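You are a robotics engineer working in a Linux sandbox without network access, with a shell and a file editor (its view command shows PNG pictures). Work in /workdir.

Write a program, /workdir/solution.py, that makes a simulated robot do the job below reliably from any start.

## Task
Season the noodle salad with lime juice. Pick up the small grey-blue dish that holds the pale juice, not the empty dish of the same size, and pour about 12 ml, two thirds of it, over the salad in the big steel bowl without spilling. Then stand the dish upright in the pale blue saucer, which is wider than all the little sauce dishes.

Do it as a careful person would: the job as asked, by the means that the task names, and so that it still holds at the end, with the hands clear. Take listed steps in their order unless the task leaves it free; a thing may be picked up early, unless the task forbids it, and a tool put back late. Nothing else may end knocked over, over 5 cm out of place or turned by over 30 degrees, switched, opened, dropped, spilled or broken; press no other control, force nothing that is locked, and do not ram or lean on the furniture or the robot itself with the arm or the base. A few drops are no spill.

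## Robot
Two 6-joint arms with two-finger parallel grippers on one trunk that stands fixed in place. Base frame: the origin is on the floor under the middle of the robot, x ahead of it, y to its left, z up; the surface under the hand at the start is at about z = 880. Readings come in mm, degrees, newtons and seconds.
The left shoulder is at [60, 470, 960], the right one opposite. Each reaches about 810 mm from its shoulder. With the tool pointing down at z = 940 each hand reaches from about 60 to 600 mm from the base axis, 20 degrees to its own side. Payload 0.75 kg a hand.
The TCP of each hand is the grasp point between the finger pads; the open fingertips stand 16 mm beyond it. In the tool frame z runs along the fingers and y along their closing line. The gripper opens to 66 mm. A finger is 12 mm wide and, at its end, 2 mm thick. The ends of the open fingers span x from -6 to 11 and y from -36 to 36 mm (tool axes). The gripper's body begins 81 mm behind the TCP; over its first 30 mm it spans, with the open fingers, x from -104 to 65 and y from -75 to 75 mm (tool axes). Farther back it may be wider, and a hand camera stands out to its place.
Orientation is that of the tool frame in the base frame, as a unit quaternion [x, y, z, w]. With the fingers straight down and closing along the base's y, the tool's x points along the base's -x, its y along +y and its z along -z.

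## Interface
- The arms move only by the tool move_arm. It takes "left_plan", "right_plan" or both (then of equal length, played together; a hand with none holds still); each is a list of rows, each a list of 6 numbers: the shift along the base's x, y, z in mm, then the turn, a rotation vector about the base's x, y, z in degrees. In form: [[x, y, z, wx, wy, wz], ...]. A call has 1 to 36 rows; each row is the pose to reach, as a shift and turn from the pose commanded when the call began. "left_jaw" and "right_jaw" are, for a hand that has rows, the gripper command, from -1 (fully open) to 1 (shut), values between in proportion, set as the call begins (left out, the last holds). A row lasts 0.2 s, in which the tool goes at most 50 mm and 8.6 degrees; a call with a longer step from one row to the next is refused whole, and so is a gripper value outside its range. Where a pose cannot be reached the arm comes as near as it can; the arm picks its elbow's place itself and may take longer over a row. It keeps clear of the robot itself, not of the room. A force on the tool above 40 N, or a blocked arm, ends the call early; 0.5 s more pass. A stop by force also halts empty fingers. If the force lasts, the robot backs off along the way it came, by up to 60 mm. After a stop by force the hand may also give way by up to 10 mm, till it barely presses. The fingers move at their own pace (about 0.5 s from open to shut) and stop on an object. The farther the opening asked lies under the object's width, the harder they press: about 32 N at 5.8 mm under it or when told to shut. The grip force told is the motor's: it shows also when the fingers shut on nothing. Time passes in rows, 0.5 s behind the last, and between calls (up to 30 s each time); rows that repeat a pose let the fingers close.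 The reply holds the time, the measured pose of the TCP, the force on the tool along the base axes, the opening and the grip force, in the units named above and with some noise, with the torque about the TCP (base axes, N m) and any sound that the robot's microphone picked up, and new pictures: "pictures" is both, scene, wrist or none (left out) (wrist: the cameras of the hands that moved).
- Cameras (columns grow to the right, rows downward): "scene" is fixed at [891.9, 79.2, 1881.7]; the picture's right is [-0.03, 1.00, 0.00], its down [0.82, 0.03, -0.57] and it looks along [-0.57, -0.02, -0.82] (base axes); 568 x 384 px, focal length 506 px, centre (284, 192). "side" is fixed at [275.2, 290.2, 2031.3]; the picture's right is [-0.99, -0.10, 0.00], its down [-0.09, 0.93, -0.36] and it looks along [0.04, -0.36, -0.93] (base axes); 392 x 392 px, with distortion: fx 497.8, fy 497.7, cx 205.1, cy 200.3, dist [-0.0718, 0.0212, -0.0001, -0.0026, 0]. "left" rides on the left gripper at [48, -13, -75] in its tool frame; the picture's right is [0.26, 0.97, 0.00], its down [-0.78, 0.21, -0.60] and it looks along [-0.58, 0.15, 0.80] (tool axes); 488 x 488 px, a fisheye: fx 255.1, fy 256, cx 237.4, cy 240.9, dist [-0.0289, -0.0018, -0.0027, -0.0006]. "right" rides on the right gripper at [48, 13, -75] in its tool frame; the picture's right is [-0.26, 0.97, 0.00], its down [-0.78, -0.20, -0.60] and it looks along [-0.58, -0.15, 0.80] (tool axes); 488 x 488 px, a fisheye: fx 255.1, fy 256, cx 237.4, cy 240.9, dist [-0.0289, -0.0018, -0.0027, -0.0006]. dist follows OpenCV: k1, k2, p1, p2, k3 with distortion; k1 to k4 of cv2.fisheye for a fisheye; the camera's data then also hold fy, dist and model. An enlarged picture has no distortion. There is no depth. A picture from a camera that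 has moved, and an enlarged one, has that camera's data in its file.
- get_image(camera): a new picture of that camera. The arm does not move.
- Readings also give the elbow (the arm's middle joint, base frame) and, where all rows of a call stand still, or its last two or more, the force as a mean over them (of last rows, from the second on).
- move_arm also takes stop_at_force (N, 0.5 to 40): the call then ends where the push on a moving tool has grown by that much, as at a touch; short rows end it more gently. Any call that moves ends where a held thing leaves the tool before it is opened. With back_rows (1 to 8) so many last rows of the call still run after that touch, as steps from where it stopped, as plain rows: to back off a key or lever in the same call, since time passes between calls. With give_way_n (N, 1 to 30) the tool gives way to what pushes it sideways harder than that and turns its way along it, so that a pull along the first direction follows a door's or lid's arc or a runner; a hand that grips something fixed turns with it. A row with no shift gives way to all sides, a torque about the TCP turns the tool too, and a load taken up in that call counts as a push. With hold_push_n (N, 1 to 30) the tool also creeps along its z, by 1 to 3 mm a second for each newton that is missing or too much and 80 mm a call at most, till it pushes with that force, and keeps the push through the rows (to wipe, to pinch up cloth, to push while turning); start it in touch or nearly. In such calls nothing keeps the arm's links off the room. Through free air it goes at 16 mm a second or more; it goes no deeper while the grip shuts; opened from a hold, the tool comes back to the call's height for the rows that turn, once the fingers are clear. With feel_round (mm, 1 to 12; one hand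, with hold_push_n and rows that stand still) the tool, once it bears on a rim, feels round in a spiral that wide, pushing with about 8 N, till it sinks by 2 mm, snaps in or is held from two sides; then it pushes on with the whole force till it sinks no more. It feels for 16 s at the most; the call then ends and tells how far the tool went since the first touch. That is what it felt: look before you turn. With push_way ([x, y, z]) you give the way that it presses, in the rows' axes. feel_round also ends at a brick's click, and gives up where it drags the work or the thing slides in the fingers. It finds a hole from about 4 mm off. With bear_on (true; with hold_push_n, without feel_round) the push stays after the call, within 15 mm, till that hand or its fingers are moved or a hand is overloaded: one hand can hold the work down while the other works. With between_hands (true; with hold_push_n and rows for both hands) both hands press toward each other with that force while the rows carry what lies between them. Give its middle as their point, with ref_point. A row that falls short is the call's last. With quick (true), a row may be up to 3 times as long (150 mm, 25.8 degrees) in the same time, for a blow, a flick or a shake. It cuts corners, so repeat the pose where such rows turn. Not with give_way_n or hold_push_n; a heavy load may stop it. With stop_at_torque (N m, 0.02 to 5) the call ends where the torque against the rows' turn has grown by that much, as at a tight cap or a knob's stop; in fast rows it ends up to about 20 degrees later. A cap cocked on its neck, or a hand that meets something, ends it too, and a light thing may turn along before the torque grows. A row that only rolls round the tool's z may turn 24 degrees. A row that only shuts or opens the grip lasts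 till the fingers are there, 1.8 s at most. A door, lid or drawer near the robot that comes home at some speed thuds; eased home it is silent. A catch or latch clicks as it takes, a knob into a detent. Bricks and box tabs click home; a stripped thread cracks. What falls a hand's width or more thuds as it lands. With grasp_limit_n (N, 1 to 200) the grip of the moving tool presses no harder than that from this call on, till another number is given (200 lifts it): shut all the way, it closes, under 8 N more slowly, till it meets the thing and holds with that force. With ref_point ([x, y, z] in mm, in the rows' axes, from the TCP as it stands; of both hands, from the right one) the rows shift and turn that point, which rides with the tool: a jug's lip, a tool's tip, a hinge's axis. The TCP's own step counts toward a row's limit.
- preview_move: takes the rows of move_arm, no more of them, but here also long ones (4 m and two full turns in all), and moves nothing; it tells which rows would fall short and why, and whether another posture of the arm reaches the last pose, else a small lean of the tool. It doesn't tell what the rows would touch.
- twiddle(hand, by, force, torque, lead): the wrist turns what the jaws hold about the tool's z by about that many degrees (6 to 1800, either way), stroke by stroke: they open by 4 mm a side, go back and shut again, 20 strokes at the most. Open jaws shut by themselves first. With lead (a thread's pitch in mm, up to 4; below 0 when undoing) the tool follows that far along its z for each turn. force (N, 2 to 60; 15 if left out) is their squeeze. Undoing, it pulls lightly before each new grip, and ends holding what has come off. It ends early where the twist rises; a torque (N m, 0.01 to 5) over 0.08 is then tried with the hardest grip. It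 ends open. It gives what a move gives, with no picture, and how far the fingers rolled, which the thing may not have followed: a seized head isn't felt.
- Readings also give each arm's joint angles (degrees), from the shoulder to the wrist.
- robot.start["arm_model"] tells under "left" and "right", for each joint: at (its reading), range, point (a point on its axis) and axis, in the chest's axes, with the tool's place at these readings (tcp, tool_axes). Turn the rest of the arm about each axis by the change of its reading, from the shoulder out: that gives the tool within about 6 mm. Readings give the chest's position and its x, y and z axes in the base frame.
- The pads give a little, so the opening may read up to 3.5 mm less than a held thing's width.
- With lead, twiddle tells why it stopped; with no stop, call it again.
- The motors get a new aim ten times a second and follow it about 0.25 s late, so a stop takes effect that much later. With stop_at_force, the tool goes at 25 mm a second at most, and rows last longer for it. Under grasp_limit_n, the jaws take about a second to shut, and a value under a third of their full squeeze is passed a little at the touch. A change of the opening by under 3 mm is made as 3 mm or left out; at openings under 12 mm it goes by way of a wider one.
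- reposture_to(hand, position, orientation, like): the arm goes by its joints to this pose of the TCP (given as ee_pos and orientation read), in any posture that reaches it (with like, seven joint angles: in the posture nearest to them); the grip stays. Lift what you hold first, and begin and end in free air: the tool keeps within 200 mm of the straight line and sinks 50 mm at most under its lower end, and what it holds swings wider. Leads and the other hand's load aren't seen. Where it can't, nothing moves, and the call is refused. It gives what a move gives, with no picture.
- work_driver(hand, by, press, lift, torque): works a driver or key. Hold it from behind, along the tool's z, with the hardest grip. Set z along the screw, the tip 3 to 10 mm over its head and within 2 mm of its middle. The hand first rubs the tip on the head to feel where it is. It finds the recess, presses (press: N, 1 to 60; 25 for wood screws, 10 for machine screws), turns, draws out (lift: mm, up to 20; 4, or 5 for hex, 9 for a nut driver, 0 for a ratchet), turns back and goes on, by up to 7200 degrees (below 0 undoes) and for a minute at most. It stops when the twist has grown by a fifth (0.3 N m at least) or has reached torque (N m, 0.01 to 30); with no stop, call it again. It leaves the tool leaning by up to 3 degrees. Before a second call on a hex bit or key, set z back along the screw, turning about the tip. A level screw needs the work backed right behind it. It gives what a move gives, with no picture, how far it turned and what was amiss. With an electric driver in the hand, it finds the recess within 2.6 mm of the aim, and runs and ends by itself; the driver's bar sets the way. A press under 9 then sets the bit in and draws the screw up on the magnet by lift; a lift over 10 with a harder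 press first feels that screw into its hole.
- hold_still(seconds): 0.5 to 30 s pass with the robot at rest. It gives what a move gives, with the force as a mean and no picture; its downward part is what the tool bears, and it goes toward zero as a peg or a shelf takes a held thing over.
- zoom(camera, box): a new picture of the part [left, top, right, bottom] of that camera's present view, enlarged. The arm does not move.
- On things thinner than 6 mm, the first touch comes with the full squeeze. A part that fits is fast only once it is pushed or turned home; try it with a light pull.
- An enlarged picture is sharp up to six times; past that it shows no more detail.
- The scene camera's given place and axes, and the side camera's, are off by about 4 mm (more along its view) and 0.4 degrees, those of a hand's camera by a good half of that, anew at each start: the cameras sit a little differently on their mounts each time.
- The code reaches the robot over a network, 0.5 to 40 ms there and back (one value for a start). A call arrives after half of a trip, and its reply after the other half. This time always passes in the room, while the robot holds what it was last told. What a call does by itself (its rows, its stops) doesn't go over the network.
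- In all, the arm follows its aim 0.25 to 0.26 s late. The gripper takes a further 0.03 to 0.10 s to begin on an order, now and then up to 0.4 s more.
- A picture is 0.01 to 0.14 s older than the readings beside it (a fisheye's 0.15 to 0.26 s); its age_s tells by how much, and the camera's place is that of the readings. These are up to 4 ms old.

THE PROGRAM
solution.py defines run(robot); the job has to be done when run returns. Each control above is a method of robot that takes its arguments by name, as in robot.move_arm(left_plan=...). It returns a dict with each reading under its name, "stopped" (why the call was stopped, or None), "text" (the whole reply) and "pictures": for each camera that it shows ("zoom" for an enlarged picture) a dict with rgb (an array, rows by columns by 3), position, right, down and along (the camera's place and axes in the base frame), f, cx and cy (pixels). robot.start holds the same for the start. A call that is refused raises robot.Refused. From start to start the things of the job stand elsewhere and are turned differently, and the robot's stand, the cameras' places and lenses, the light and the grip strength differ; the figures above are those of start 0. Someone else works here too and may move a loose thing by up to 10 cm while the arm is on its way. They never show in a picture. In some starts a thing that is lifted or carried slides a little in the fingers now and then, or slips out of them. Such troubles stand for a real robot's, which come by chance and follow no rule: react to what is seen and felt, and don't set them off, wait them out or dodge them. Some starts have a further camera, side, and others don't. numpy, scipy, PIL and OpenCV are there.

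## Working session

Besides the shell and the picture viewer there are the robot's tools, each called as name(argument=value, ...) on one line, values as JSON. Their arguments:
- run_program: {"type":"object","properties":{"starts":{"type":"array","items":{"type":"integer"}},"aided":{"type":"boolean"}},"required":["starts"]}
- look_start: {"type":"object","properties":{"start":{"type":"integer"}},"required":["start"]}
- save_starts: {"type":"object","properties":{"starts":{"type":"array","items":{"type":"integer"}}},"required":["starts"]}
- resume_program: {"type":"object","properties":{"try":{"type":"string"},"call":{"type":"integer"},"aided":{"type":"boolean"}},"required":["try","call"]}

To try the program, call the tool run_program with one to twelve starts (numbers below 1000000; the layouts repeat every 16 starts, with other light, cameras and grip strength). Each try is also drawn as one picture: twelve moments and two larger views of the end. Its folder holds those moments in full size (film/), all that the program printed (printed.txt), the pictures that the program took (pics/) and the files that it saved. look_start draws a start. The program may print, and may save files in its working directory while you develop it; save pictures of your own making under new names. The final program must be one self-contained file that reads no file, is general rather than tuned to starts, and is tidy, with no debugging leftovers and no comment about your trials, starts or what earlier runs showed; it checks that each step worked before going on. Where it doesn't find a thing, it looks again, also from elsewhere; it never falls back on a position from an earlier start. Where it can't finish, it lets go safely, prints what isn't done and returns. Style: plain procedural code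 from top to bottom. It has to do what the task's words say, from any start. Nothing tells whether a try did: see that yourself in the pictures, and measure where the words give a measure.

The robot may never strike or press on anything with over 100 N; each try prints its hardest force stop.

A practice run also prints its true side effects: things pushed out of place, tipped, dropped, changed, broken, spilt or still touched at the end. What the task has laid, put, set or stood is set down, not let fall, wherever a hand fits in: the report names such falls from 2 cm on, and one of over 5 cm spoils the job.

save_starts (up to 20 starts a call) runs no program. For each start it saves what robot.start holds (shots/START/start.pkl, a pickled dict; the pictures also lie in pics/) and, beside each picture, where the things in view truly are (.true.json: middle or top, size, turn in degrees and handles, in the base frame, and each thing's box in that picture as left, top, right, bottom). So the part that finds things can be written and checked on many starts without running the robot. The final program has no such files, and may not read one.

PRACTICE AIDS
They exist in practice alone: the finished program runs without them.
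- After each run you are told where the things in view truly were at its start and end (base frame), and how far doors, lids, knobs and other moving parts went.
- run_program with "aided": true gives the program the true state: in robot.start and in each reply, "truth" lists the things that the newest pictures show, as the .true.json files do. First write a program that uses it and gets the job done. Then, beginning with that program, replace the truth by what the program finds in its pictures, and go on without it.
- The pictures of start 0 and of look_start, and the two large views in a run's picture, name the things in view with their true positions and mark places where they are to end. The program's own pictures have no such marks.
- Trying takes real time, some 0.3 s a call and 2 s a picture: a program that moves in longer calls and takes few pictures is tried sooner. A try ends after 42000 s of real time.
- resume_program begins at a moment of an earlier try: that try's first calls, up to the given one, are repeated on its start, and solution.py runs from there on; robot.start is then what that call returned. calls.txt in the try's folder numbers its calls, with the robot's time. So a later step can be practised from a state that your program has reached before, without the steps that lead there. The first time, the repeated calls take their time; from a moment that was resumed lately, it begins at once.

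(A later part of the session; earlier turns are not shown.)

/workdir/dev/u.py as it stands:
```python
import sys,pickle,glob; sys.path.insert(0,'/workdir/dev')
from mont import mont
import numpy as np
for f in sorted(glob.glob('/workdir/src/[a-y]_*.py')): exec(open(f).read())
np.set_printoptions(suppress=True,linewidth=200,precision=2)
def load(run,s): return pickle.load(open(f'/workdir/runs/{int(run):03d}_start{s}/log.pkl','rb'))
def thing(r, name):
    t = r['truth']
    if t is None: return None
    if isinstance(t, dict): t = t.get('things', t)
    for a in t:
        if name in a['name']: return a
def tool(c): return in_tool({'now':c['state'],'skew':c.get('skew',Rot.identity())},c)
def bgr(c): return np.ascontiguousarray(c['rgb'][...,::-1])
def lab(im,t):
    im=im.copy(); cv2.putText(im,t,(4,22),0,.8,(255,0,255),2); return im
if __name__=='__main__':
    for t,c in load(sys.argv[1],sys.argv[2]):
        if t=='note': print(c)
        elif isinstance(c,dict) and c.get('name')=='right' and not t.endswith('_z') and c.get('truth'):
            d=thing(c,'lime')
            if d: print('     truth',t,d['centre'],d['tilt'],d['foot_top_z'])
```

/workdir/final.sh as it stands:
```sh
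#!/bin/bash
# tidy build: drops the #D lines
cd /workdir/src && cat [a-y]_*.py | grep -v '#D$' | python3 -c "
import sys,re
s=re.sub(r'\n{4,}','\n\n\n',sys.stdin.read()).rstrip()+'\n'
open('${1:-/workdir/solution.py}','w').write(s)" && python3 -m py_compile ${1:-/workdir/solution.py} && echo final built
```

View /workdir/dev/m.png

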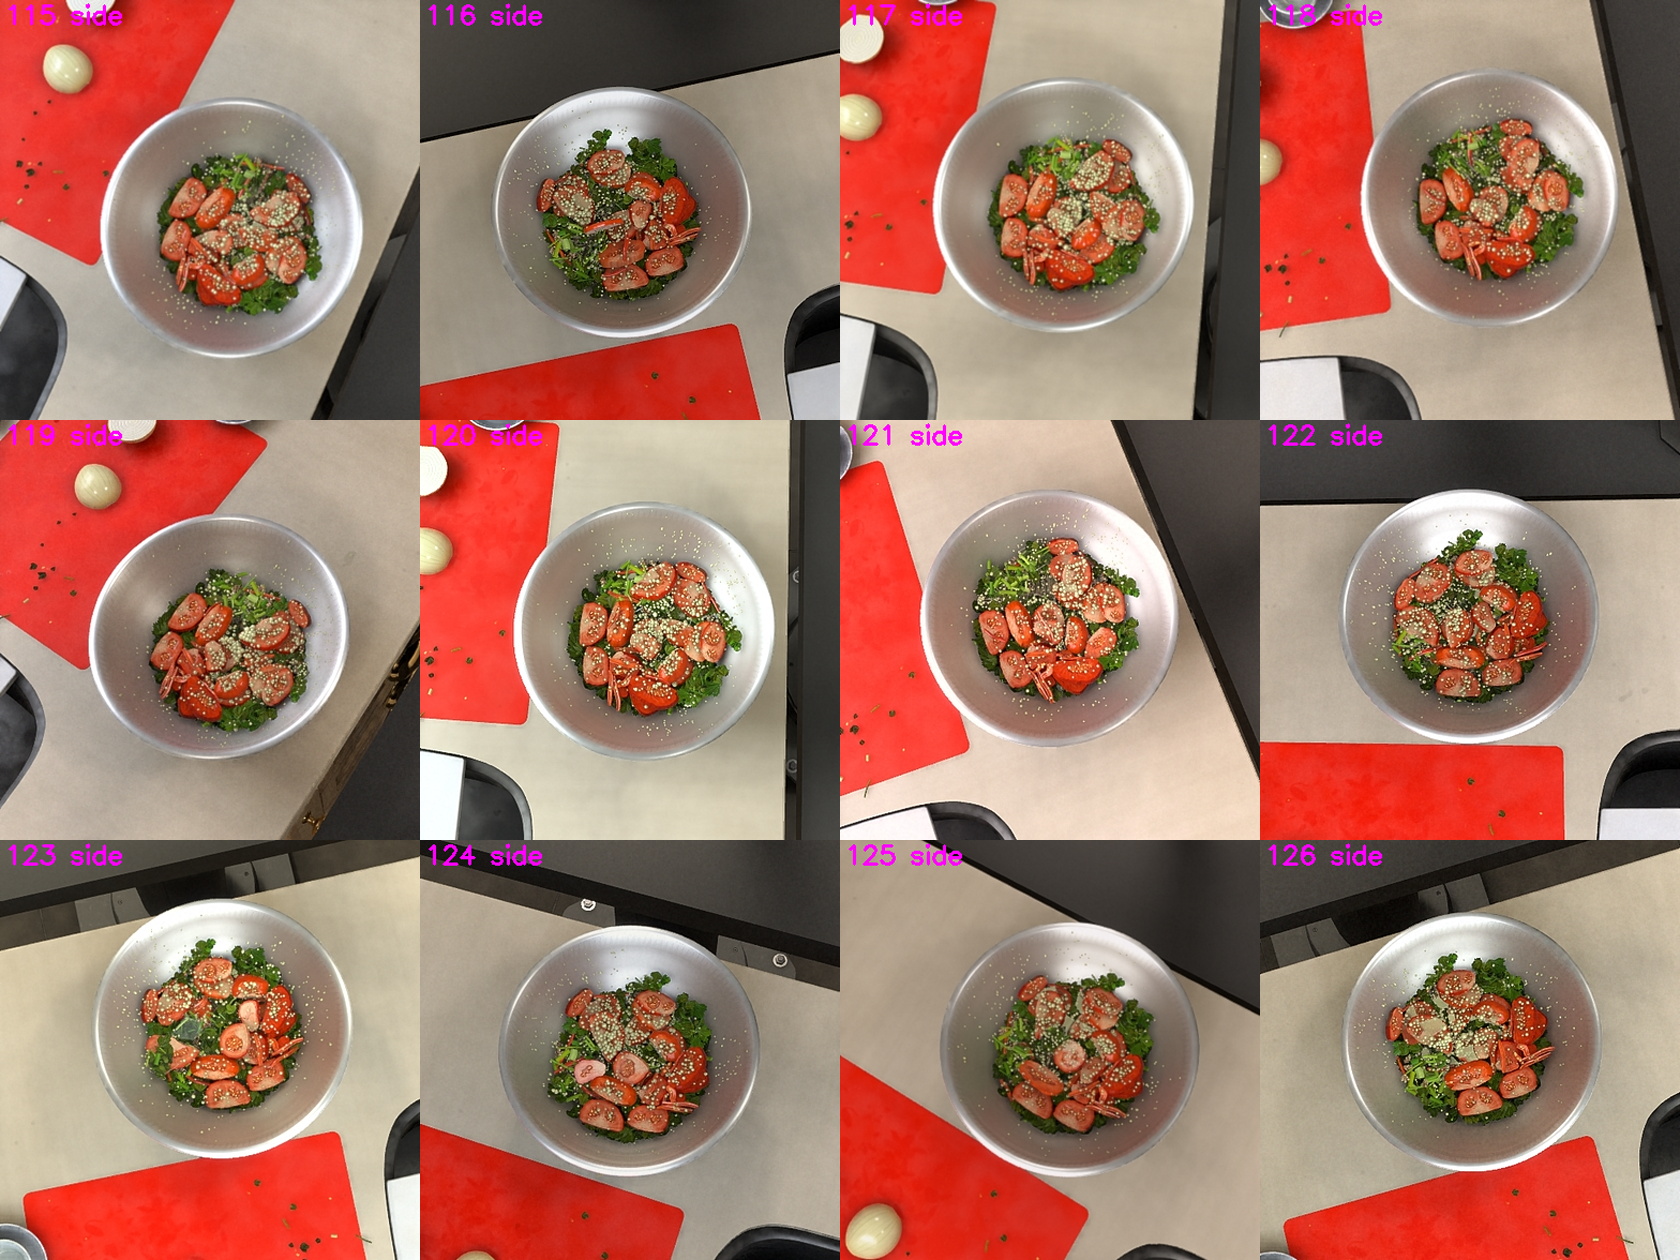

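```bash
cd /workdir; ./final.sh; cp solution.py /workdir/dev/final_023.py; wc -l solution.py; awk 'length>120' solution.py; grep -n "keep(\|pickle\|#D\|LOG\|truth\|open(" solution.py; python3 - <<'E'
import ast,re,builtins
src=open('/workdir/solution.py').read(); t=ast.parse(src)
defs=[n.name for n in t.body if isinstance(n,(ast.FunctionDef,ast.ClassDef))]+[x.id for n in t.body if isinstance(n,ast.Assign) for x in n.targets]
print('unused:',[d for d in defs if len(re.findall(r'\b'+d+r'\b',src))<2])
ns={}; exec(src,ns)
import dis,types
def walk(c):
    for i in dis.get_instructions(c):
        if i.opname=='LOAD_GLOBAL' and i.argval not in ns and not hasattr(builtins,i.argval): print('undefined',i.argval,c.co_name)
    for k in c.co_consts:
        if isinstance(k,types.CodeType): walk(k)
walk(compile(src,'s','exec'))
E
sed -n 1,66p solution.py; tail -42 solution.py
```

```text
final built
987 solution.py
unused: ['run']
"""Pour two thirds of the lime juice over the salad and stand the dish in the saucer.

Lengths are in mm, angles in degrees, volumes in ml. The right arm does the job. Its readings
are some degrees off, so each thing is measured with the wrist camera just before it is needed.
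"""
import cv2
import numpy as np
from scipy.ndimage import gaussian_filter, map_coordinates, maximum_filter
from scipy.optimize import least_squares
from scipy.spatial.transform import Rotation as Rot

UP = np.array([0.0, 0.0, 1.0])
DOWN = Rot.from_quat([0, 1, 0, 0])
COUNTER = 880.0
ROUND = np.linspace(0, 2 * np.pi, 120, endpoint=False)

# Rims: radius of the lip's middle, its half thickness, its height, and the wall's lean.
DISH = {"radius": 31.8, "lip": 1.4, "height": 25.7, "flare": 28}
SAUCER = {"radius": 45.6, "lip": 1.4, "height": 20.0, "flare": 45}
BOWL = {"radius": 137.0, "lip": 2.0, "height": 96.0, "flare": 40}

# The dish's inner face: depth under the rim at each radius.
INSIDE_RADIUS = [0, 19, 21.2, 23.1, 26.7, 30.2]
INSIDE_DEPTH = [19.6, 19.4, 18.4, 15.4, 7.7, 0]

# Front inner corner of an open fingertip and the middle line of the fingers, in tool axes.
TIP = np.array([7.5, 33.1, 16.0])
FINGER_X = 2.5

# The pinch on the dish's wall: its lean and depth, the forces it shuts by, and the depths needed to go on.
WALL_LEAN = 25
PINCH_DEPTH = 17.2
TO_WALL = np.array([0.0, -1.0, 0.0])
HELD_AXIS = np.array([0.0, 0.44, -0.898])
GRIP = (3, 7, 15, 200)
DEPTH_AT_LIFT = 15.5
DEPTH_AT_BOWL = 11.5
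REGRIPS = 8

# How far the foot of the pouring dish is under the bowl's rim, and how high the juice stands over its lip.
POUR_DEPTH = 27
MENISCUS = 1.6

# The share of the juice that runs out for each degree of tilt, and the part of its volume a tipped pool reads as.
SHARE_PER_DEGREE = 0.034
TIPPED_READING = 0.6

# Shares of the juice to stay in the dish.
KEEP = 0.38
KEEP_AT_LEAST = 0.2
KEEP_AT_MOST = 0.45

# Height of the dish's rim over the saucer's when it stands in it, and places to look from.
REST = 9.7
LOOKOUTS = [(330, -280), (330, -80), (400, 100), (520, -120), (520, -300)]

# Where the six joints stand in the readings, and the angle each trails its aim by.
JOINTS = [0, 1, 3, 4, 5, 6]
FRICTION = np.array([0.15, 0.85, 0.35, 0.2, 0.25, 0.2])


class Trouble(Exception):
    """A step that cannot be finished."""


class Setback(Trouble):
        raise Setback("the dish is not seen upright in the saucer")


# ---------------------------------------------------------------- the job

def recover(arm):
    """Free the hand, whatever comes in between."""
    for _ in range(2):
        try:
            return free_hand(arm)
        except (Trouble, arm["robot"].Refused):
            continue


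def job(robot, arm):
    pictures = robot.start["pictures"]
    arm["overview"] = [placed(arm, pictures[name], name) for name in ("scene", "side") if name in pictures]
    bowl = find_bowl(arm)
    calibrate_camera(arm, bowl)
    while True:
        try:
            pick_up(arm, bowl)
            if not arm["poured"]:
                pour(arm)
            stand_in_saucer(arm)
            print("The dish stands in the saucer.")
            return
        except Setback as why:
            if arm["regrips"] == REGRIPS:
                raise
            arm["regrips"] += 1
            recover(arm)


def run(robot):
    arm = new_arm(robot)
    try:
        job(robot, arm)
    except (Trouble, ValueError, robot.Refused) as why:
        recover(arm)
        pouring = "" if arm["poured"] else "pouring the juice and "
        print(f"Not done: {pouring}standing the dish in the saucer ({why}).")
```

run_program(starts=[127,128,129,130,131,132,133,134,135,136,137,138], aided=false)

```text
start 127: the program ran to its end; ended at 116 s after 96 calls; force stops 0; side effects: none; picture: runs/023_start127/film.png
truly, at the start (base frame, mm): grey-blue dish of lime juice middle [327.0, -129.0, 893.0], turned 133.0 degrees; big steel salad bowl middle [410.0, 70.0, 929.0], turned -90.0 degrees; saucer top [605.0, -219.0, 884.0], turned -90.0 degrees; slice of tomato middle [357.0, -8.0, 926.0], turned -90.0 degrees; strip of chilli middle [335.0, 24.0, 918.0], turned -78.0 degrees; slice of tomato middle [363.0, 18.0, 914.0], turned -92.0 degrees; pinch of chopped herbs middle [378.0, 7.0, 903.0], turned -90.0 degrees; slice of tomato middle [385.0, 29.0, 917.0], turned -91.0 degrees; crumb of minced pork middle [422.0, -12.0, 914.0], turned -87.0 degrees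; pinch of chopped herbs middle [354.0, 26.0, 903.0], turned -90.0 degrees; strip of chilli middle [419.0, -9.0, 909.0], turned -73.0 degrees; slice of tomato middle [335.0, 74.0, 921.0], turned -80.0 degrees; pinch of chopped herbs middle [333.0, 60.0, 917.0], turned -88.0 degrees; pinch of chopped herbs middle [416.0, 4.0, 903.0], turned -90.0 degrees; slice of tomato middle [344.0, 75.0, 916.0], turned -90.0 degrees; pinch of chopped herbs middle [395.0, 30.0, 903.0], turned -91.0 degrees
truly, at the end (base frame, mm): grey-blue dish of lime juice middle [603.0, -221.0, 898.0], turned 93.0 degrees; big steel salad bowl middle [410.0, 70.0, 929.0], turned -90.0 degrees; saucer top [601.0, -223.0, 884.0], turned -93.0 degrees; pale blue saucer middle [601.0, -223.0, 891.0], turned -93.0 degrees; strip of chilli middle [733.0, -218.0, 896.0], turned -88.0 degrees; half onion middle [684.0, -115.0, 895.0], turned -90.0 degrees; lilac dish of chilli strips middle [734.0, -227.0, 890.0], turned -90.0 degrees; strip of chilli middle [740.0, -220.0, 895.0], turned -89.0 degrees; strip of chilli middle [757.0, -233.0, 901.0], turned -90.0 degrees; strip of chilli middle [757.0, -237.0, 899.0], turned -91.0 degrees; pinch of chopped herbs middle [452.0, -1.0, 916.0], turned -46.0 degrees; half onion middle [676.0, -24.0, 895.0], turned -90.0 degrees; strip of chilli middle [469.0, 16.0, 912.0], turned -31.0 degrees; strip of chilli middle [411.0, -8.0, 909.0], turned -82.0 degrees; crumb of minced pork middle [419.0, -3.0, 911.0], turned -86.0 degrees; red cutting mat middle [680.0, -14.0, 881.0], turned -92.0 degrees
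Poured about 68% of the juice over the salad.
The dish stands in the saucer.

start 128: the program ran to its end; ended at 190 s after 155 calls; force stops 0; side effects: none; picture: runs/023_start128/film.png
truly, at the start (base frame, mm): grey-blue dish of lime juice middle [340.0, -212.0, 893.0], turned 140.0 degrees; big steel salad bowl middle [360.0, 20.0, 929.0], turned -90.0 degrees; saucer top [555.0, -269.0, 884.0], turned -90.0 degrees; slice of tomato middle [307.0, -58.0, 926.0], turned -90.0 degrees; crumb of minced pork middle [372.0, -62.0, 914.0], turned -87.0 degrees; crumb of minced pork middle [361.0, -57.0, 911.0], turned -86.0 degrees; strip of chilli middle [369.0, -59.0, 909.0], turned -73.0 degrees; crumb of minced pork middle [352.0, -54.0, 910.0], turned -90.0 degrees; slice of tomato middle [313.0, -32.0, 914.0], turned -92.0 degrees; strip of chilli middle [285.0, -26.0, 918.0], turned -78.0 degrees; pinch of chopped herbs middle [328.0, -43.0, 903.0], turned -90.0 degrees; pinch of chopped herbs middle [366.0, -46.0, 903.0], turned -90.0 degrees; crumb of minced pork middle [382.0, -43.0, 911.0], turned -90.0 degrees; slice of tomato middle [335.0, -21.0, 917.0], turned -91.0 degrees; pinch of chopped herbs middle [304.0, -24.0, 903.0], turned -90.0 degrees; pinch of chopped herbs middle [345.0, -20.0, 903.0], turned -91.0 degrees
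truly, at the end (base frame, mm): grey-blue dish of lime juice middle [554.0, -270.0, 898.0], turned 80.0 degrees; big steel salad bowl middle [360.0, 20.0, 929.0], turned -90.0 degrees; saucer top [552.0, -270.0, 884.0], turned -90.0 degrees; pale blue saucer middle [552.0, -270.0, 891.0], turned -90.0 degrees; half onion middle [634.0, -165.0, 895.0], turned -90.0 degrees; strip of chilli middle [683.0, -268.0, 896.0], turned -88.0 degrees; lilac dish of chilli strips middle [684.0, -278.0, 890.0], turned -90.0 degrees; strip of chilli middle [690.0, -271.0, 895.0], turned -89.0 degrees; strip of chilli middle [707.0, -283.0, 901.0], turned -90.0 degrees; strip of chilli middle [707.0, -287.0, 899.0], turned -91.0 degrees; crumb of minced pork middle [399.0, -52.0, 911.0], turned -109.0 degrees; strip of chilli middle [414.0, -42.0, 910.0], turned -156.0 degrees; crumb of minced pork middle [362.0, -63.0, 912.0], turned -172.0 degrees; half onion middle [626.0, -74.0, 895.0], turned -90.0 degrees; strip of chilli middle [368.0, -56.0, 910.0], turned -81.0 degrees; crumb of minced pork middle [356.0, -53.0, 911.0], turned -163.0 degrees
truly, parts that move: top drawer slides from 0 (shut) to 475 (open) mm: 0 at the start, 0 to 0 on the way, 0 at the end
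Poured about 57% of the juice over the salad.
The dish stands in the saucer.

start 129: the program ran to its end; ended at 113 s after 92 calls; force stops 0; side effects: none; picture: runs/023_start129/film.png
truly, at the start (base frame, mm): grey-blue dish of lime juice middle [329.0, -220.0, 893.0], turned -17.0 degrees; big steel salad bowl middle [360.0, 170.0, 929.0], turned -90.0 degrees; saucer top [555.0, -119.0, 884.0], turned -90.0 degrees; slice of tomato middle [307.0, 92.0, 926.0], turned -90.0 degrees; slice of tomato middle [357.0, 242.0, 915.0], turned -88.0 degrees; slice of tomato middle [350.0, 234.0, 919.0], turned -88.0 degrees; strip of chilli middle [391.0, 238.0, 917.0], turned -85.0 degrees; pinch of chopped herbs middle [352.0, 237.0, 903.0], turned -90.0 degrees; strip of chilli middle [347.0, 219.0, 916.0], turned -74.0 degrees; strip of chilli middle [397.0, 233.0, 916.0], turned -82.0 degrees; strip of chilli middle [381.0, 224.0, 919.0], turned -81.0 degrees; pinch of chopped herbs middle [314.0, 227.0, 910.0], turned -89.0 degrees; slice of tomato middle [388.0, 228.0, 911.0], turned -93.0 degrees; crumb of minced pork middle [372.0, 88.0, 914.0], turned -87.0 degrees; crumb of minced pork middle [361.0, 93.0, 911.0], turned -86.0 degrees; slice of tomato middle [355.0, 215.0, 910.0], turned -90.0 degrees
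truly, at the end (base frame, mm): grey-blue dish of lime juice middle [553.0, -122.0, 898.0], turned -61.0 degrees; big steel salad bowl middle [360.0, 170.0, 929.0], turned -90.0 degrees; saucer top [553.0, -121.0, 884.0], turned -90.0 degrees; pale blue saucer middle [553.0, -121.0, 891.0], turned -90.0 degrees; strip of chilli middle [683.0, -118.0, 896.0], turned -88.0 degrees; lilac dish of chilli strips middle [684.0, -128.0, 890.0], turned -90.0 degrees; strip of chilli middle [690.0, -121.0, 895.0], turned -89.0 degrees; half onion middle [634.0, -15.0, 895.0], turned -90.0 degrees; strip of chilli middle [707.0, -133.0, 901.0], turned -90.0 degrees; strip of chilli middle [707.0, -137.0, 899.0], turned -91.0 degrees; half onion middle [626.0, 76.0, 895.0], turned -90.0 degrees; crumb of minced pork middle [374.0, 94.0, 910.0], turned 68.0 degrees; top drawer middle [439.0, -15.0, 764.0], slid to 0.0 (shut 0.0, open 475.0); red cutting mat middle [630.0, 86.0, 881.0], turned -92.0 degrees; strip of chilli middle [371.0, 102.0, 910.0], turned -49.0 degrees; pinch of chopped herbs middle [405.0, 112.0, 903.0], turned -90.0 degrees
truly, parts that move: top drawer slides from 0 (shut) to 475 (open) mm: 0 at the start, 0 to 0 on the way, 0 at the end
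Poured about 61% of the juice over the salad.
The dish stands in the saucer.

start 130: the program ran to its end; ended at 114 s after 95 calls; force stops 0; side effects: none; picture: runs/023_start130/film.png
truly, at the start (base frame, mm): grey-blue dish of lime juice middle [396.0, -143.0, 893.0], turned -139.0 degrees; big steel salad bowl middle [410.0, 70.0, 929.0], turned -90.0 degrees; saucer top [605.0, -219.0, 884.0], turned -90.0 degrees; slice of tomato middle [357.0, -8.0, 926.0], turned -90.0 degrees; strip of chilli middle [335.0, 24.0, 918.0], turned -78.0 degrees; slice of tomato middle [363.0, 18.0, 914.0], turned -92.0 degrees; strip of chilli middle [419.0, -9.0, 909.0], turned -73.0 degrees; pinch of chopped herbs middle [378.0, 7.0, 903.0], turned -90.0 degrees; slice of tomato middle [385.0, 29.0, 917.0], turned -91.0 degrees; pinch of chopped herbs middle [354.0, 26.0, 903.0], turned -90.0 degrees; pinch of chopped herbs middle [416.0, 4.0, 903.0], turned -90.0 degrees; pinch of chopped herbs middle [395.0, 30.0, 903.0], turned -91.0 degrees; strip of chilli middle [420.0, 36.0, 913.0], turned -83.0 degrees; slice of tomato middle [335.0, 74.0, 921.0], turned -80.0 degrees; pinch of chopped herbs middle [333.0, 60.0, 917.0], turned -88.0 degrees; forkful of glass noodles with pork middle [372.0, 30.0, 892.0], turned -90.0 degrees
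truly, at the end (base frame, mm): grey-blue dish of lime juice middle [606.0, -219.0, 898.0], turned 158.0 degrees; big steel salad bowl middle [410.0, 70.0, 929.0], turned -90.0 degrees; saucer top [605.0, -219.0, 884.0], turned -90.0 degrees; pale blue saucer middle [605.0, -219.0, 891.0], turned -90.0 degrees; strip of chilli middle [733.0, -218.0, 896.0], turned -88.0 degrees; half onion middle [684.0, -115.0, 895.0], turned -90.0 degrees; lilac dish of chilli strips middle [734.0, -228.0, 890.0], turned -90.0 degrees; strip of chilli middle [740.0, -221.0, 895.0], turned -89.0 degrees; strip of chilli middle [757.0, -233.0, 901.0], turned -90.0 degrees; strip of chilli middle [757.0, -237.0, 899.0], turned -91.0 degrees; half onion middle [676.0, -24.0, 895.0], turned -90.0 degrees; strip of chilli middle [412.0, -10.0, 911.0], turned 85.0 degrees; pinch of chopped herbs middle [454.0, 8.0, 905.0], turned -90.0 degrees; strip of chilli middle [454.0, 19.0, 911.0], turned -11.0 degrees; red cutting mat middle [680.0, -14.0, 881.0], turned -92.0 degrees; pinch of chopped herbs middle [417.0, 4.0, 903.0], turned -90.0 degrees
Poured about 63% of the juice over the salad.
The dish stands in the saucer.

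start 131: the program ran to its end; ended at 110 s after 92 calls; force stops 0; side effects: chilli strip was pushed out of place; tomato slice was pushed out of place; chilli strip was pushed out of place; herbs was pushed out of place; tomato slice was pushed out of place; tomato slice was pushed out of place; picture: runs/023_start131/film.png
truly, at the start (base frame, mm): grey-blue dish of lime juice middle [419.0, -222.0, 893.0], turned 57.0 degrees; big steel salad bowl middle [360.0, 20.0, 929.0], turned -90.0 degrees; saucer top [555.0, -269.0, 884.0], turned -90.0 degrees; slice of tomato middle [307.0, -58.0, 926.0], turned -90.0 degrees; strip of chilli middle [285.0, -26.0, 918.0], turned -78.0 degrees; slice of tomato middle [313.0, -32.0, 914.0], turned -92.0 degrees; pinch of chopped herbs middle [328.0, -43.0, 903.0], turned -90.0 degrees; slice of tomato middle [335.0, -21.0, 917.0], turned -91.0 degrees; pinch of chopped herbs middle [366.0, -46.0, 903.0], turned -90.0 degrees; pinch of chopped herbs middle [304.0, -24.0, 903.0], turned -90.0 degrees; pinch of chopped herbs middle [345.0, -20.0, 903.0], turned -91.0 degrees; strip of chilli middle [370.0, -14.0, 913.0], turned -83.0 degrees; slice of tomato middle [285.0, 24.0, 921.0], turned -80.0 degrees; pinch of chopped herbs middle [283.0, 10.0, 917.0], turned -88.0 degrees; pinch of chopped herbs middle [402.0, -38.0, 903.0], turned -90.0 degrees; strip of chilli middle [391.0, -6.0, 922.0], turned -90.0 degrees
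truly, at the end (base frame, mm): grey-blue dish of lime juice middle [558.0, -269.0, 898.0], turned -19.0 degrees; big steel salad bowl middle [360.0, 20.0, 929.0], turned -90.0 degrees; saucer top [555.0, -270.0, 884.0], turned -90.0 degrees; pale blue saucer middle [555.0, -270.0, 891.0], turned -90.0 degrees; half onion middle [634.0, -165.0, 895.0], turned -90.0 degrees; strip of chilli middle [683.0, -268.0, 896.0], turned -88.0 degrees; lilac dish of chilli strips middle [684.0, -278.0, 890.0], turned -90.0 degrees; strip of chilli middle [690.0, -271.0, 895.0], turned -89.0 degrees; strip of chilli middle [707.0, -283.0, 901.0], turned -90.0 degrees; strip of chilli middle [707.0, -287.0, 899.0], turned -91.0 degrees; half onion middle [626.0, -74.0, 895.0], turned -90.0 degrees; slice of tomato middle [369.0, -47.0, 917.0], turned 175.0 degrees; pinch of chopped herbs middle [402.0, -39.0, 903.0], turned -91.0 degrees; red cutting mat middle [630.0, -64.0, 881.0], turned -92.0 degrees; top drawer middle [439.0, -165.0, 764.0], slid to 0.0 (shut 0.0, open 475.0); strip of chilli middle [413.0, -24.0, 909.0], turned -77.0 degrees
truly, parts that move: top drawer slides from 0 (shut) to 475 (open) mm: 0 at the start, 0 to 0 on the way, 0 at the end
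Poured about 61% of the juice over the salad.
The dish stands in the saucer.

start 132: the program ran to its end; ended at 113 s after 93 calls; force stops 0; side effects: none; picture: runs/023_start132/film.png
truly, at the start (base frame, mm): grey-blue dish of lime juice middle [351.0, -346.0, 893.0], turned 131.0 degrees; big steel salad bowl middle [360.0, 20.0, 929.0], turned -90.0 degrees; saucer top [555.0, -269.0, 884.0], turned -90.0 degrees; slice of tomato middle [307.0, -58.0, 926.0], turned -90.0 degrees; slice of tomato middle [313.0, -32.0, 914.0], turned -92.0 degrees; strip of chilli middle [285.0, -26.0, 918.0], turned -78.0 degrees; pinch of chopped herbs middle [328.0, -43.0, 903.0], turned -90.0 degrees; pinch of chopped herbs middle [366.0, -46.0, 903.0], turned -90.0 degrees; slice of tomato middle [335.0, -21.0, 917.0], turned -91.0 degrees; pinch of chopped herbs middle [304.0, -24.0, 903.0], turned -90.0 degrees; pale blue saucer middle [555.0, -269.0, 891.0], turned -90.0 degrees; pinch of chopped herbs middle [345.0, -20.0, 903.0], turned -91.0 degrees; pinch of chopped herbs middle [402.0, -38.0, 903.0], turned -90.0 degrees; strip of chilli middle [370.0, -14.0, 913.0], turned -83.0 degrees
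truly, at the end (base frame, mm): grey-blue dish of lime juice middle [555.0, -268.0, 898.0], turned 69.0 degrees; big steel salad bowl middle [360.0, 20.0, 929.0], turned -90.0 degrees; saucer top [554.0, -270.0, 884.0], turned -90.0 degrees; pale blue saucer middle [554.0, -270.0, 891.0], turned -90.0 degrees; strip of chilli middle [683.0, -268.0, 896.0], turned -88.0 degrees; half onion middle [634.0, -165.0, 895.0], turned -90.0 degrees; lilac dish of chilli strips middle [684.0, -278.0, 890.0], turned -90.0 degrees; strip of chilli middle [690.0, -271.0, 895.0], turned -89.0 degrees; strip of chilli middle [707.0, -283.0, 901.0], turned -90.0 degrees; strip of chilli middle [707.0, -287.0, 899.0], turned -91.0 degrees; half onion middle [626.0, -74.0, 895.0], turned -90.0 degrees; pinch of chopped herbs middle [403.0, -39.0, 903.0], turned -89.0 degrees; red cutting mat middle [630.0, -64.0, 881.0], turned -92.0 degrees; pinch of chopped herbs middle [369.0, -47.0, 903.0], turned -89.0 degrees; slice of tomato middle [399.0, -20.0, 913.0], turned -62.0 degrees; slice of tomato middle [332.0, -49.0, 911.0], turned -59.0 degrees
Poured about 63% of the juice over the salad.
The dish stands in the saucer.

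start 133: the program ran to its end; ended at 117 s after 93 calls; force stops 0; side effects: none; picture: runs/023_start133/film.png
truly, at the start (base frame, mm): grey-blue dish of lime juice middle [335.0, -281.0, 893.0], turned -12.0 degrees; big steel salad bowl middle [360.0, 20.0, 929.0], turned -90.0 degrees; saucer top [555.0, -269.0, 884.0], turned -90.0 degrees; slice of tomato middle [307.0, -58.0, 926.0], turned -90.0 degrees; crumb of minced pork middle [372.0, -62.0, 914.0], turned -87.0 degrees; crumb of minced pork middle [361.0, -57.0, 911.0], turned -86.0 degrees; strip of chilli middle [369.0, -59.0, 909.0], turned -73.0 degrees; crumb of minced pork middle [352.0, -54.0, 910.0], turned -90.0 degrees; slice of tomato middle [313.0, -32.0, 914.0], turned -92.0 degrees; pinch of chopped herbs middle [328.0, -43.0, 903.0], turned -90.0 degrees; strip of chilli middle [285.0, -26.0, 918.0], turned -78.0 degrees; crumb of minced pork middle [382.0, -43.0, 911.0], turned -90.0 degrees; pinch of chopped herbs middle [366.0, -46.0, 903.0], turned -90.0 degrees; slice of tomato middle [335.0, -21.0, 917.0], turned -91.0 degrees; pale blue saucer middle [555.0, -269.0, 891.0], turned -90.0 degrees; pinch of chopped herbs middle [304.0, -24.0, 903.0], turned -90.0 degrees
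truly, at the end (base frame, mm): grey-blue dish of lime juice middle [556.0, -271.0, 898.0], turned -87.0 degrees; big steel salad bowl middle [360.0, 20.0, 929.0], turned -90.0 degrees; saucer top [553.0, -271.0, 884.0], turned -90.0 degrees; pale blue saucer middle [553.0, -271.0, 891.0], turned -90.0 degrees; half onion middle [634.0, -165.0, 895.0], turned -90.0 degrees; strip of chilli middle [683.0, -268.0, 896.0], turned -88.0 degrees; lilac dish of chilli strips middle [684.0, -278.0, 890.0], turned -90.0 degrees; strip of chilli middle [690.0, -271.0, 895.0], turned -89.0 degrees; strip of chilli middle [707.0, -283.0, 901.0], turned -90.0 degrees; strip of chilli middle [707.0, -287.0, 899.0], turned -91.0 degrees; crumb of minced pork middle [370.0, -63.0, 912.0], turned -113.0 degrees; half onion middle [626.0, -74.0, 895.0], turned -90.0 degrees; strip of chilli middle [368.0, -55.0, 911.0], turned -62.0 degrees; crumb of minced pork middle [379.0, -45.0, 912.0], turned -95.0 degrees; strip of chilli middle [359.0, -53.0, 913.0], turned -33.0 degrees; crumb of minced pork middle [364.0, -50.0, 911.0], turned -126.0 degrees
truly, parts that move: top drawer slides from 0 (shut) to 475 (open) mm: 0 at the start, 0 to 0 on the way, 0 at the end
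Poured about 64% of the juice over the salad.
The dish stands in the saucer.

start 134: the program ran to its end; ended at 111 s after 93 calls; force stops 0; side effects: none; picture: runs/023_start134/film.png
truly, at the start (base frame, mm): grey-blue dish of lime juice middle [321.0, -335.0, 893.0], turned -172.0 degrees; big steel salad bowl middle [360.0, 20.0, 929.0], turned -90.0 degrees; saucer top [555.0, -269.0, 884.0], turned -90.0 degrees; slice of tomato middle [307.0, -58.0, 926.0], turned -90.0 degrees; crumb of minced pork middle [372.0, -62.0, 914.0], turned -87.0 degrees; crumb of minced pork middle [361.0, -57.0, 911.0], turned -86.0 degrees; strip of chilli middle [369.0, -59.0, 909.0], turned -73.0 degrees; crumb of minced pork middle [352.0, -54.0, 910.0], turned -90.0 degrees; slice of tomato middle [313.0, -32.0, 914.0], turned -92.0 degrees; strip of chilli middle [285.0, -26.0, 918.0], turned -78.0 degrees; pinch of chopped herbs middle [328.0, -43.0, 903.0], turned -90.0 degrees; crumb of minced pork middle [382.0, -43.0, 911.0], turned -90.0 degrees; pinch of chopped herbs middle [366.0, -46.0, 903.0], turned -90.0 degrees; slice of tomato middle [335.0, -21.0, 917.0], turned -91.0 degrees; pinch of chopped herbs middle [304.0, -24.0, 903.0], turned -90.0 degrees; pinch of chopped herbs middle [402.0, -38.0, 903.0], turned -90.0 degrees
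truly, at the end (base frame, mm): grey-blue dish of lime juice middle [551.0, -272.0, 898.0], turned 130.0 degrees; big steel salad bowl middle [360.0, 20.0, 929.0], turned -90.0 degrees; saucer top [552.0, -271.0, 884.0], turned -92.0 degrees; pale blue saucer middle [552.0, -271.0, 891.0], turned -92.0 degrees; strip of chilli middle [683.0, -268.0, 896.0], turned -88.0 degrees; half onion middle [634.0, -165.0, 895.0], turned -90.0 degrees; lilac dish of chilli strips middle [684.0, -278.0, 890.0], turned -90.0 degrees; strip of chilli middle [690.0, -271.0, 895.0], turned -89.0 degrees; strip of chilli middle [707.0, -283.0, 901.0], turned -90.0 degrees; strip of chilli middle [707.0, -287.0, 899.0], turned -91.0 degrees; half onion middle [626.0, -74.0, 895.0], turned -90.0 degrees; crumb of minced pork middle [371.0, -60.0, 911.0], turned -86.0 degrees; strip of chilli middle [370.0, -55.0, 912.0], turned -67.0 degrees; crumb of minced pork middle [386.0, -46.0, 911.0], turned -90.0 degrees; pinch of chopped herbs middle [405.0, -40.0, 904.0], turned -93.0 degrees; crumb of minced pork middle [361.0, -52.0, 910.0], turned -98.0 degrees
Poured about 55% of the juice over the salad.
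The dish stands in the saucer.

start 135: the program ran to its end; ended at 108 s after 91 calls; force stops 0; side effects: none; picture: runs/023_start135/film.png
truly, at the start (base frame, mm): grey-blue dish of lime juice middle [300.0, -156.0, 893.0], turned 78.0 degrees; big steel salad bowl middle [360.0, 70.0, 929.0], turned -90.0 degrees; saucer top [555.0, -219.0, 884.0], turned -90.0 degrees; slice of tomato middle [307.0, -8.0, 926.0], turned -90.0 degrees; crumb of minced pork middle [372.0, -12.0, 914.0], turned -87.0 degrees; crumb of minced pork middle [361.0, -7.0, 911.0], turned -86.0 degrees; crumb of minced pork middle [352.0, -4.0, 910.0], turned -90.0 degrees; strip of chilli middle [369.0, -9.0, 909.0], turned -73.0 degrees; slice of tomato middle [313.0, 18.0, 914.0], turned -92.0 degrees; strip of chilli middle [285.0, 24.0, 918.0], turned -78.0 degrees; pinch of chopped herbs middle [328.0, 7.0, 903.0], turned -90.0 degrees; pinch of chopped herbs middle [366.0, 4.0, 903.0], turned -90.0 degrees; crumb of minced pork middle [382.0, 7.0, 911.0], turned -90.0 degrees; slice of tomato middle [335.0, 29.0, 917.0], turned -91.0 degrees; pinch of chopped herbs middle [304.0, 26.0, 903.0], turned -90.0 degrees; crumb of minced pork middle [289.0, 47.0, 910.0], turned -89.0 degrees
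truly, at the end (base frame, mm): grey-blue dish of lime juice middle [555.0, -220.0, 898.0], turned 29.0 degrees; big steel salad bowl middle [360.0, 70.0, 929.0], turned -90.0 degrees; saucer top [554.0, -220.0, 884.0], turned -90.0 degrees; pale blue saucer middle [554.0, -220.0, 891.0], turned -90.0 degrees; strip of chilli middle [683.0, -218.0, 896.0], turned -88.0 degrees; half onion middle [634.0, -115.0, 895.0], turned -90.0 degrees; lilac dish of chilli strips middle [684.0, -228.0, 890.0], turned -90.0 degrees; strip of chilli middle [690.0, -221.0, 895.0], turned -89.0 degrees; strip of chilli middle [707.0, -233.0, 901.0], turned -90.0 degrees; strip of chilli middle [707.0, -237.0, 899.0], turned -91.0 degrees; half onion middle [626.0, -24.0, 895.0], turned -90.0 degrees; crumb of minced pork middle [366.0, -9.0, 911.0], turned -109.0 degrees; crumb of minced pork middle [397.0, 6.0, 911.0], turned 171.0 degrees; strip of chilli middle [370.0, -3.0, 910.0], turned 95.0 degrees; top drawer middle [439.0, -115.0, 764.0], slid to 0.0 (shut 0.0, open 475.0); red cutting mat middle [630.0, -14.0, 881.0], turned -92.0 degrees
truly, parts that move: top drawer slides from 0 (shut) to 475 (open) mm: 0 at the start, 0 to 0 on the way, 0 at the end
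Poured about 62% of the juice over the salad.
The dish stands in the saucer.

start 136: the program ran to its end; ended at 110 s after 93 calls; force stops 0; side effects: none; picture: runs/023_start136/film.png
truly, at the start (base frame, mm): grey-blue dish of lime juice middle [394.0, -148.0, 893.0], turned 19.0 degrees; big steel salad bowl middle [360.0, 70.0, 929.0], turned -90.0 degrees; saucer top [555.0, -219.0, 884.0], turned -90.0 degrees; slice of tomato middle [307.0, -8.0, 926.0], turned -90.0 degrees; crumb of minced pork middle [372.0, -12.0, 914.0], turned -87.0 degrees; strip of chilli middle [369.0, -9.0, 909.0], turned -73.0 degrees; slice of tomato middle [313.0, 18.0, 914.0], turned -92.0 degrees; strip of chilli middle [285.0, 24.0, 918.0], turned -78.0 degrees; pinch of chopped herbs middle [328.0, 7.0, 903.0], turned -90.0 degrees; pinch of chopped herbs middle [366.0, 4.0, 903.0], turned -90.0 degrees; slice of tomato middle [335.0, 29.0, 917.0], turned -91.0 degrees; pinch of chopped herbs middle [304.0, 26.0, 903.0], turned -90.0 degrees; pinch of chopped herbs middle [345.0, 30.0, 903.0], turned -91.0 degrees; strip of chilli middle [370.0, 36.0, 913.0], turned -83.0 degrees; pinch of chopped herbs middle [402.0, 12.0, 903.0], turned -90.0 degrees; crumb of minced pork middle [289.0, 47.0, 910.0], turned -89.0 degrees
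truly, at the end (base frame, mm): grey-blue dish of lime juice middle [553.0, -220.0, 898.0], turned -43.0 degrees; big steel salad bowl middle [360.0, 70.0, 929.0], turned -90.0 degrees; saucer top [553.0, -221.0, 884.0], turned -91.0 degrees; pale blue saucer middle [553.0, -221.0, 891.0], turned -91.0 degrees; strip of chilli middle [683.0, -218.0, 896.0], turned -88.0 degrees; half onion middle [634.0, -115.0, 895.0], turned -90.0 degrees; lilac dish of chilli strips middle [684.0, -227.0, 890.0], turned -90.0 degrees; strip of chilli middle [690.0, -220.0, 895.0], turned -89.0 degrees; strip of chilli middle [707.0, -233.0, 901.0], turned -90.0 degrees; strip of chilli middle [707.0, -237.0, 899.0], turned -91.0 degrees; half onion middle [626.0, -24.0, 895.0], turned -90.0 degrees; crumb of minced pork middle [363.0, -10.0, 910.0], turned 151.0 degrees; strip of chilli middle [364.0, -5.0, 911.0], turned 63.0 degrees; top drawer middle [439.0, -115.0, 764.0], slid to 0.0 (shut 0.0, open 475.0); red cutting mat middle [630.0, -14.0, 881.0], turned -92.0 degrees; pinch of chopped herbs middle [404.0, 12.0, 903.0], turned -89.0 degrees
truly, parts that move: top drawer slides from 0 (shut) to 475 (open) mm: 0 at the start, 0 to 0 on the way, 0 at the end
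Poured about 65% of the juice over the salad.
The dish stands in the saucer.

start 137: the program ran to its end; ended at 115 s after 95 calls; force stops 0; side effects: none; picture: runs/023_start137/film.png
truly, at the start (base frame, mm): grey-blue dish of lime juice middle [422.0, -161.0, 893.0], turned 101.0 degrees; big steel salad bowl middle [360.0, 120.0, 929.0], turned -90.0 degrees; saucer top [555.0, -169.0, 884.0], turned -90.0 degrees; slice of tomato middle [307.0, 42.0, 926.0], turned -90.0 degrees; strip of chilli middle [285.0, 74.0, 918.0], turned -78.0 degrees; crumb of minced pork middle [372.0, 38.0, 914.0], turned -87.0 degrees; crumb of minced pork middle [361.0, 43.0, 911.0], turned -86.0 degrees; slice of tomato middle [313.0, 68.0, 914.0], turned -92.0 degrees; crumb of minced pork middle [352.0, 46.0, 910.0], turned -90.0 degrees; strip of chilli middle [369.0, 41.0, 909.0], turned -73.0 degrees; pinch of chopped herbs middle [328.0, 57.0, 903.0], turned -90.0 degrees; slice of tomato middle [335.0, 79.0, 917.0], turned -91.0 degrees; pinch of chopped herbs middle [366.0, 54.0, 903.0], turned -90.0 degrees; pinch of chopped herbs middle [304.0, 76.0, 903.0], turned -90.0 degrees; pinch of chopped herbs middle [345.0, 80.0, 903.0], turned -91.0 degrees; strip of chilli middle [370.0, 86.0, 913.0], turned -83.0 degrees
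truly, at the end (base frame, mm): grey-blue dish of lime juice middle [556.0, -169.0, 898.0], turned 32.0 degrees; big steel salad bowl middle [360.0, 120.0, 929.0], turned -90.0 degrees; saucer top [554.0, -170.0, 884.0], turned -90.0 degrees; pale blue saucer middle [554.0, -170.0, 891.0], turned -90.0 degrees; strip of chilli middle [683.0, -168.0, 896.0], turned -88.0 degrees; lilac dish of chilli strips middle [684.0, -178.0, 890.0], turned -90.0 degrees; strip of chilli middle [690.0, -171.0, 895.0], turned -89.0 degrees; half onion middle [634.0, -65.0, 895.0], turned -90.0 degrees; strip of chilli middle [707.0, -183.0, 901.0], turned -90.0 degrees; strip of chilli middle [707.0, -187.0, 899.0], turned -91.0 degrees; half onion middle [626.0, 26.0, 895.0], turned -90.0 degrees; crumb of minced pork middle [372.0, 38.0, 914.0], turned -73.0 degrees; strip of chilli middle [370.0, 42.0, 910.0], turned -70.0 degrees; red cutting mat middle [630.0, 36.0, 881.0], turned -92.0 degrees; strip of chilli middle [447.0, 84.0, 925.0], turned -168.0 degrees; crumb of minced pork middle [361.0, 45.0, 910.0], turned -92.0 degrees
Poured about 61% of the juice over the salad.
The dish stands in the saucer.

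start 138: the program ran to its end; ended at 110 s after 93 calls; force stops 0; side effects: none; picture: runs/023_start138/film.png
truly, at the start (base frame, mm): grey-blue dish of lime juice middle [286.0, -82.0, 893.0], turned 154.0 degrees; big steel salad bowl middle [360.0, 120.0, 929.0], turned -90.0 degrees; saucer top [555.0, -169.0, 884.0], turned -90.0 degrees; slice of tomato middle [307.0, 42.0, 926.0], turned -90.0 degrees; crumb of minced pork middle [372.0, 38.0, 914.0], turned -87.0 degrees; crumb of minced pork middle [361.0, 43.0, 911.0], turned -86.0 degrees; strip of chilli middle [369.0, 41.0, 909.0], turned -73.0 degrees; crumb of minced pork middle [352.0, 46.0, 910.0], turned -90.0 degrees; slice of tomato middle [357.0, 192.0, 915.0], turned -88.0 degrees; slice of tomato middle [350.0, 184.0, 919.0], turned -88.0 degrees; slice of tomato middle [313.0, 68.0, 914.0], turned -92.0 degrees; strip of chilli middle [285.0, 74.0, 918.0], turned -78.0 degrees; pinch of chopped herbs middle [328.0, 57.0, 903.0], turned -90.0 degrees; strip of chilli middle [391.0, 188.0, 917.0], turned -85.0 degrees; crumb of minced pork middle [382.0, 57.0, 911.0], turned -90.0 degrees; pinch of chopped herbs middle [366.0, 54.0, 903.0], turned -90.0 degrees
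truly, at the end (base frame, mm): grey-blue dish of lime juice middle [552.0, -169.0, 898.0], turned 122.0 degrees; big steel salad bowl middle [360.0, 120.0, 929.0], turned -90.0 degrees; saucer top [553.0, -171.0, 884.0], turned -90.0 degrees; pale blue saucer middle [553.0, -171.0, 891.0], turned -90.0 degrees; strip of chilli middle [683.0, -168.0, 896.0], turned -88.0 degrees; half onion middle [634.0, -65.0, 895.0], turned -90.0 degrees; lilac dish of chilli strips middle [684.0, -178.0, 890.0], turned -90.0 degrees; strip of chilli middle [690.0, -171.0, 895.0], turned -89.0 degrees; strip of chilli middle [707.0, -183.0, 901.0], turned -90.0 degrees; strip of chilli middle [707.0, -187.0, 899.0], turned -91.0 degrees; crumb of minced pork middle [378.0, 40.0, 910.0], turned -108.0 degrees; half onion middle [626.0, 26.0, 895.0], turned -90.0 degrees; crumb of minced pork middle [389.0, 62.0, 911.0], turned -59.0 degrees; red cutting mat middle [630.0, 36.0, 881.0], turned -92.0 degrees; strip of chilli middle [363.0, 53.0, 909.0], turned -65.0 degrees; slice of tomato middle [356.0, 53.0, 916.0], turned 149.0 degrees
Poured about 58% of the juice over the salad.
The dish stands in the saucer.
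```

```bash
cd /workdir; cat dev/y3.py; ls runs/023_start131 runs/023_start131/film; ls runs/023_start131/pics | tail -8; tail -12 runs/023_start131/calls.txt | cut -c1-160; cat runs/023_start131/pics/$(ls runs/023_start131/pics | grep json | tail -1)
```

```text
from u import *
def gap(run,s):
    L=load(run,s); out=[]
    for t,c in L:
        if t=='tip' and c.get('truth') and thing(c,'lime'):
            d=thing(c,'lime'); a=np.radians(d['tilt']); low=d['centre'][2]-13.5*np.cos(a)-22*np.sin(a)
            near=[(x['foot_top_z'][1],x['name'][-6:]) for x in c['truth'] if 'centre' in x and 'dish' not in x['name'] and 'bowl' not in x['name'] and np.linalg.norm((np.array(x['centre'])-d['centre'])[:2])<40]
            top=max(near) if near else (0,'')
            out.append(f"{d['tilt']}:{low:.0f}/{top[0]:.0f}{top[1][-2:]}")
    print(run,s,*out[1:])
if __name__=='__main__':
    for a in sys.argv[1:]: gap(*a.split('/'))
runs/023_start131:
calls.txt
film
film.png
pics
printed.txt
solution.py

runs/023_start131/film:
00_0s.png
01_6s.png
02_19s.png
03_25s.png
04_35s.png
05_55s.png
06_61s.png
07_76s.png
08_86s.png
09_93s.png
10_106s.png
11_110s.png
102_right.json
102_right.png
103_zoom.json
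103_zoom.png
105_right.json
105_right.png
106_zoom.json
106_zoom.png
81 95.9 s zoom
82 98.1 s move_arm
83 99.6 s move_arm
84 101.2 s move_arm
85 103.1 s move_arm
86 105.6 s move_arm
87 107.8 s move_arm
88 107.8 s get_image
89 107.8 s zoom
90 110.1 s move_arm
91 110.1 s get_image
92 110.1 s zoom
{"position": [460.3, -251.3, 1104.5], "right": [0.9037, 0.1194, 0.4112], "down": [-0.1167, -0.8553, 0.5049], "along": [0.412, -0.5042, -0.759], "f": 675.7, "cx": 270.4, "cy": 596.8, "age_s": 0.171}
```

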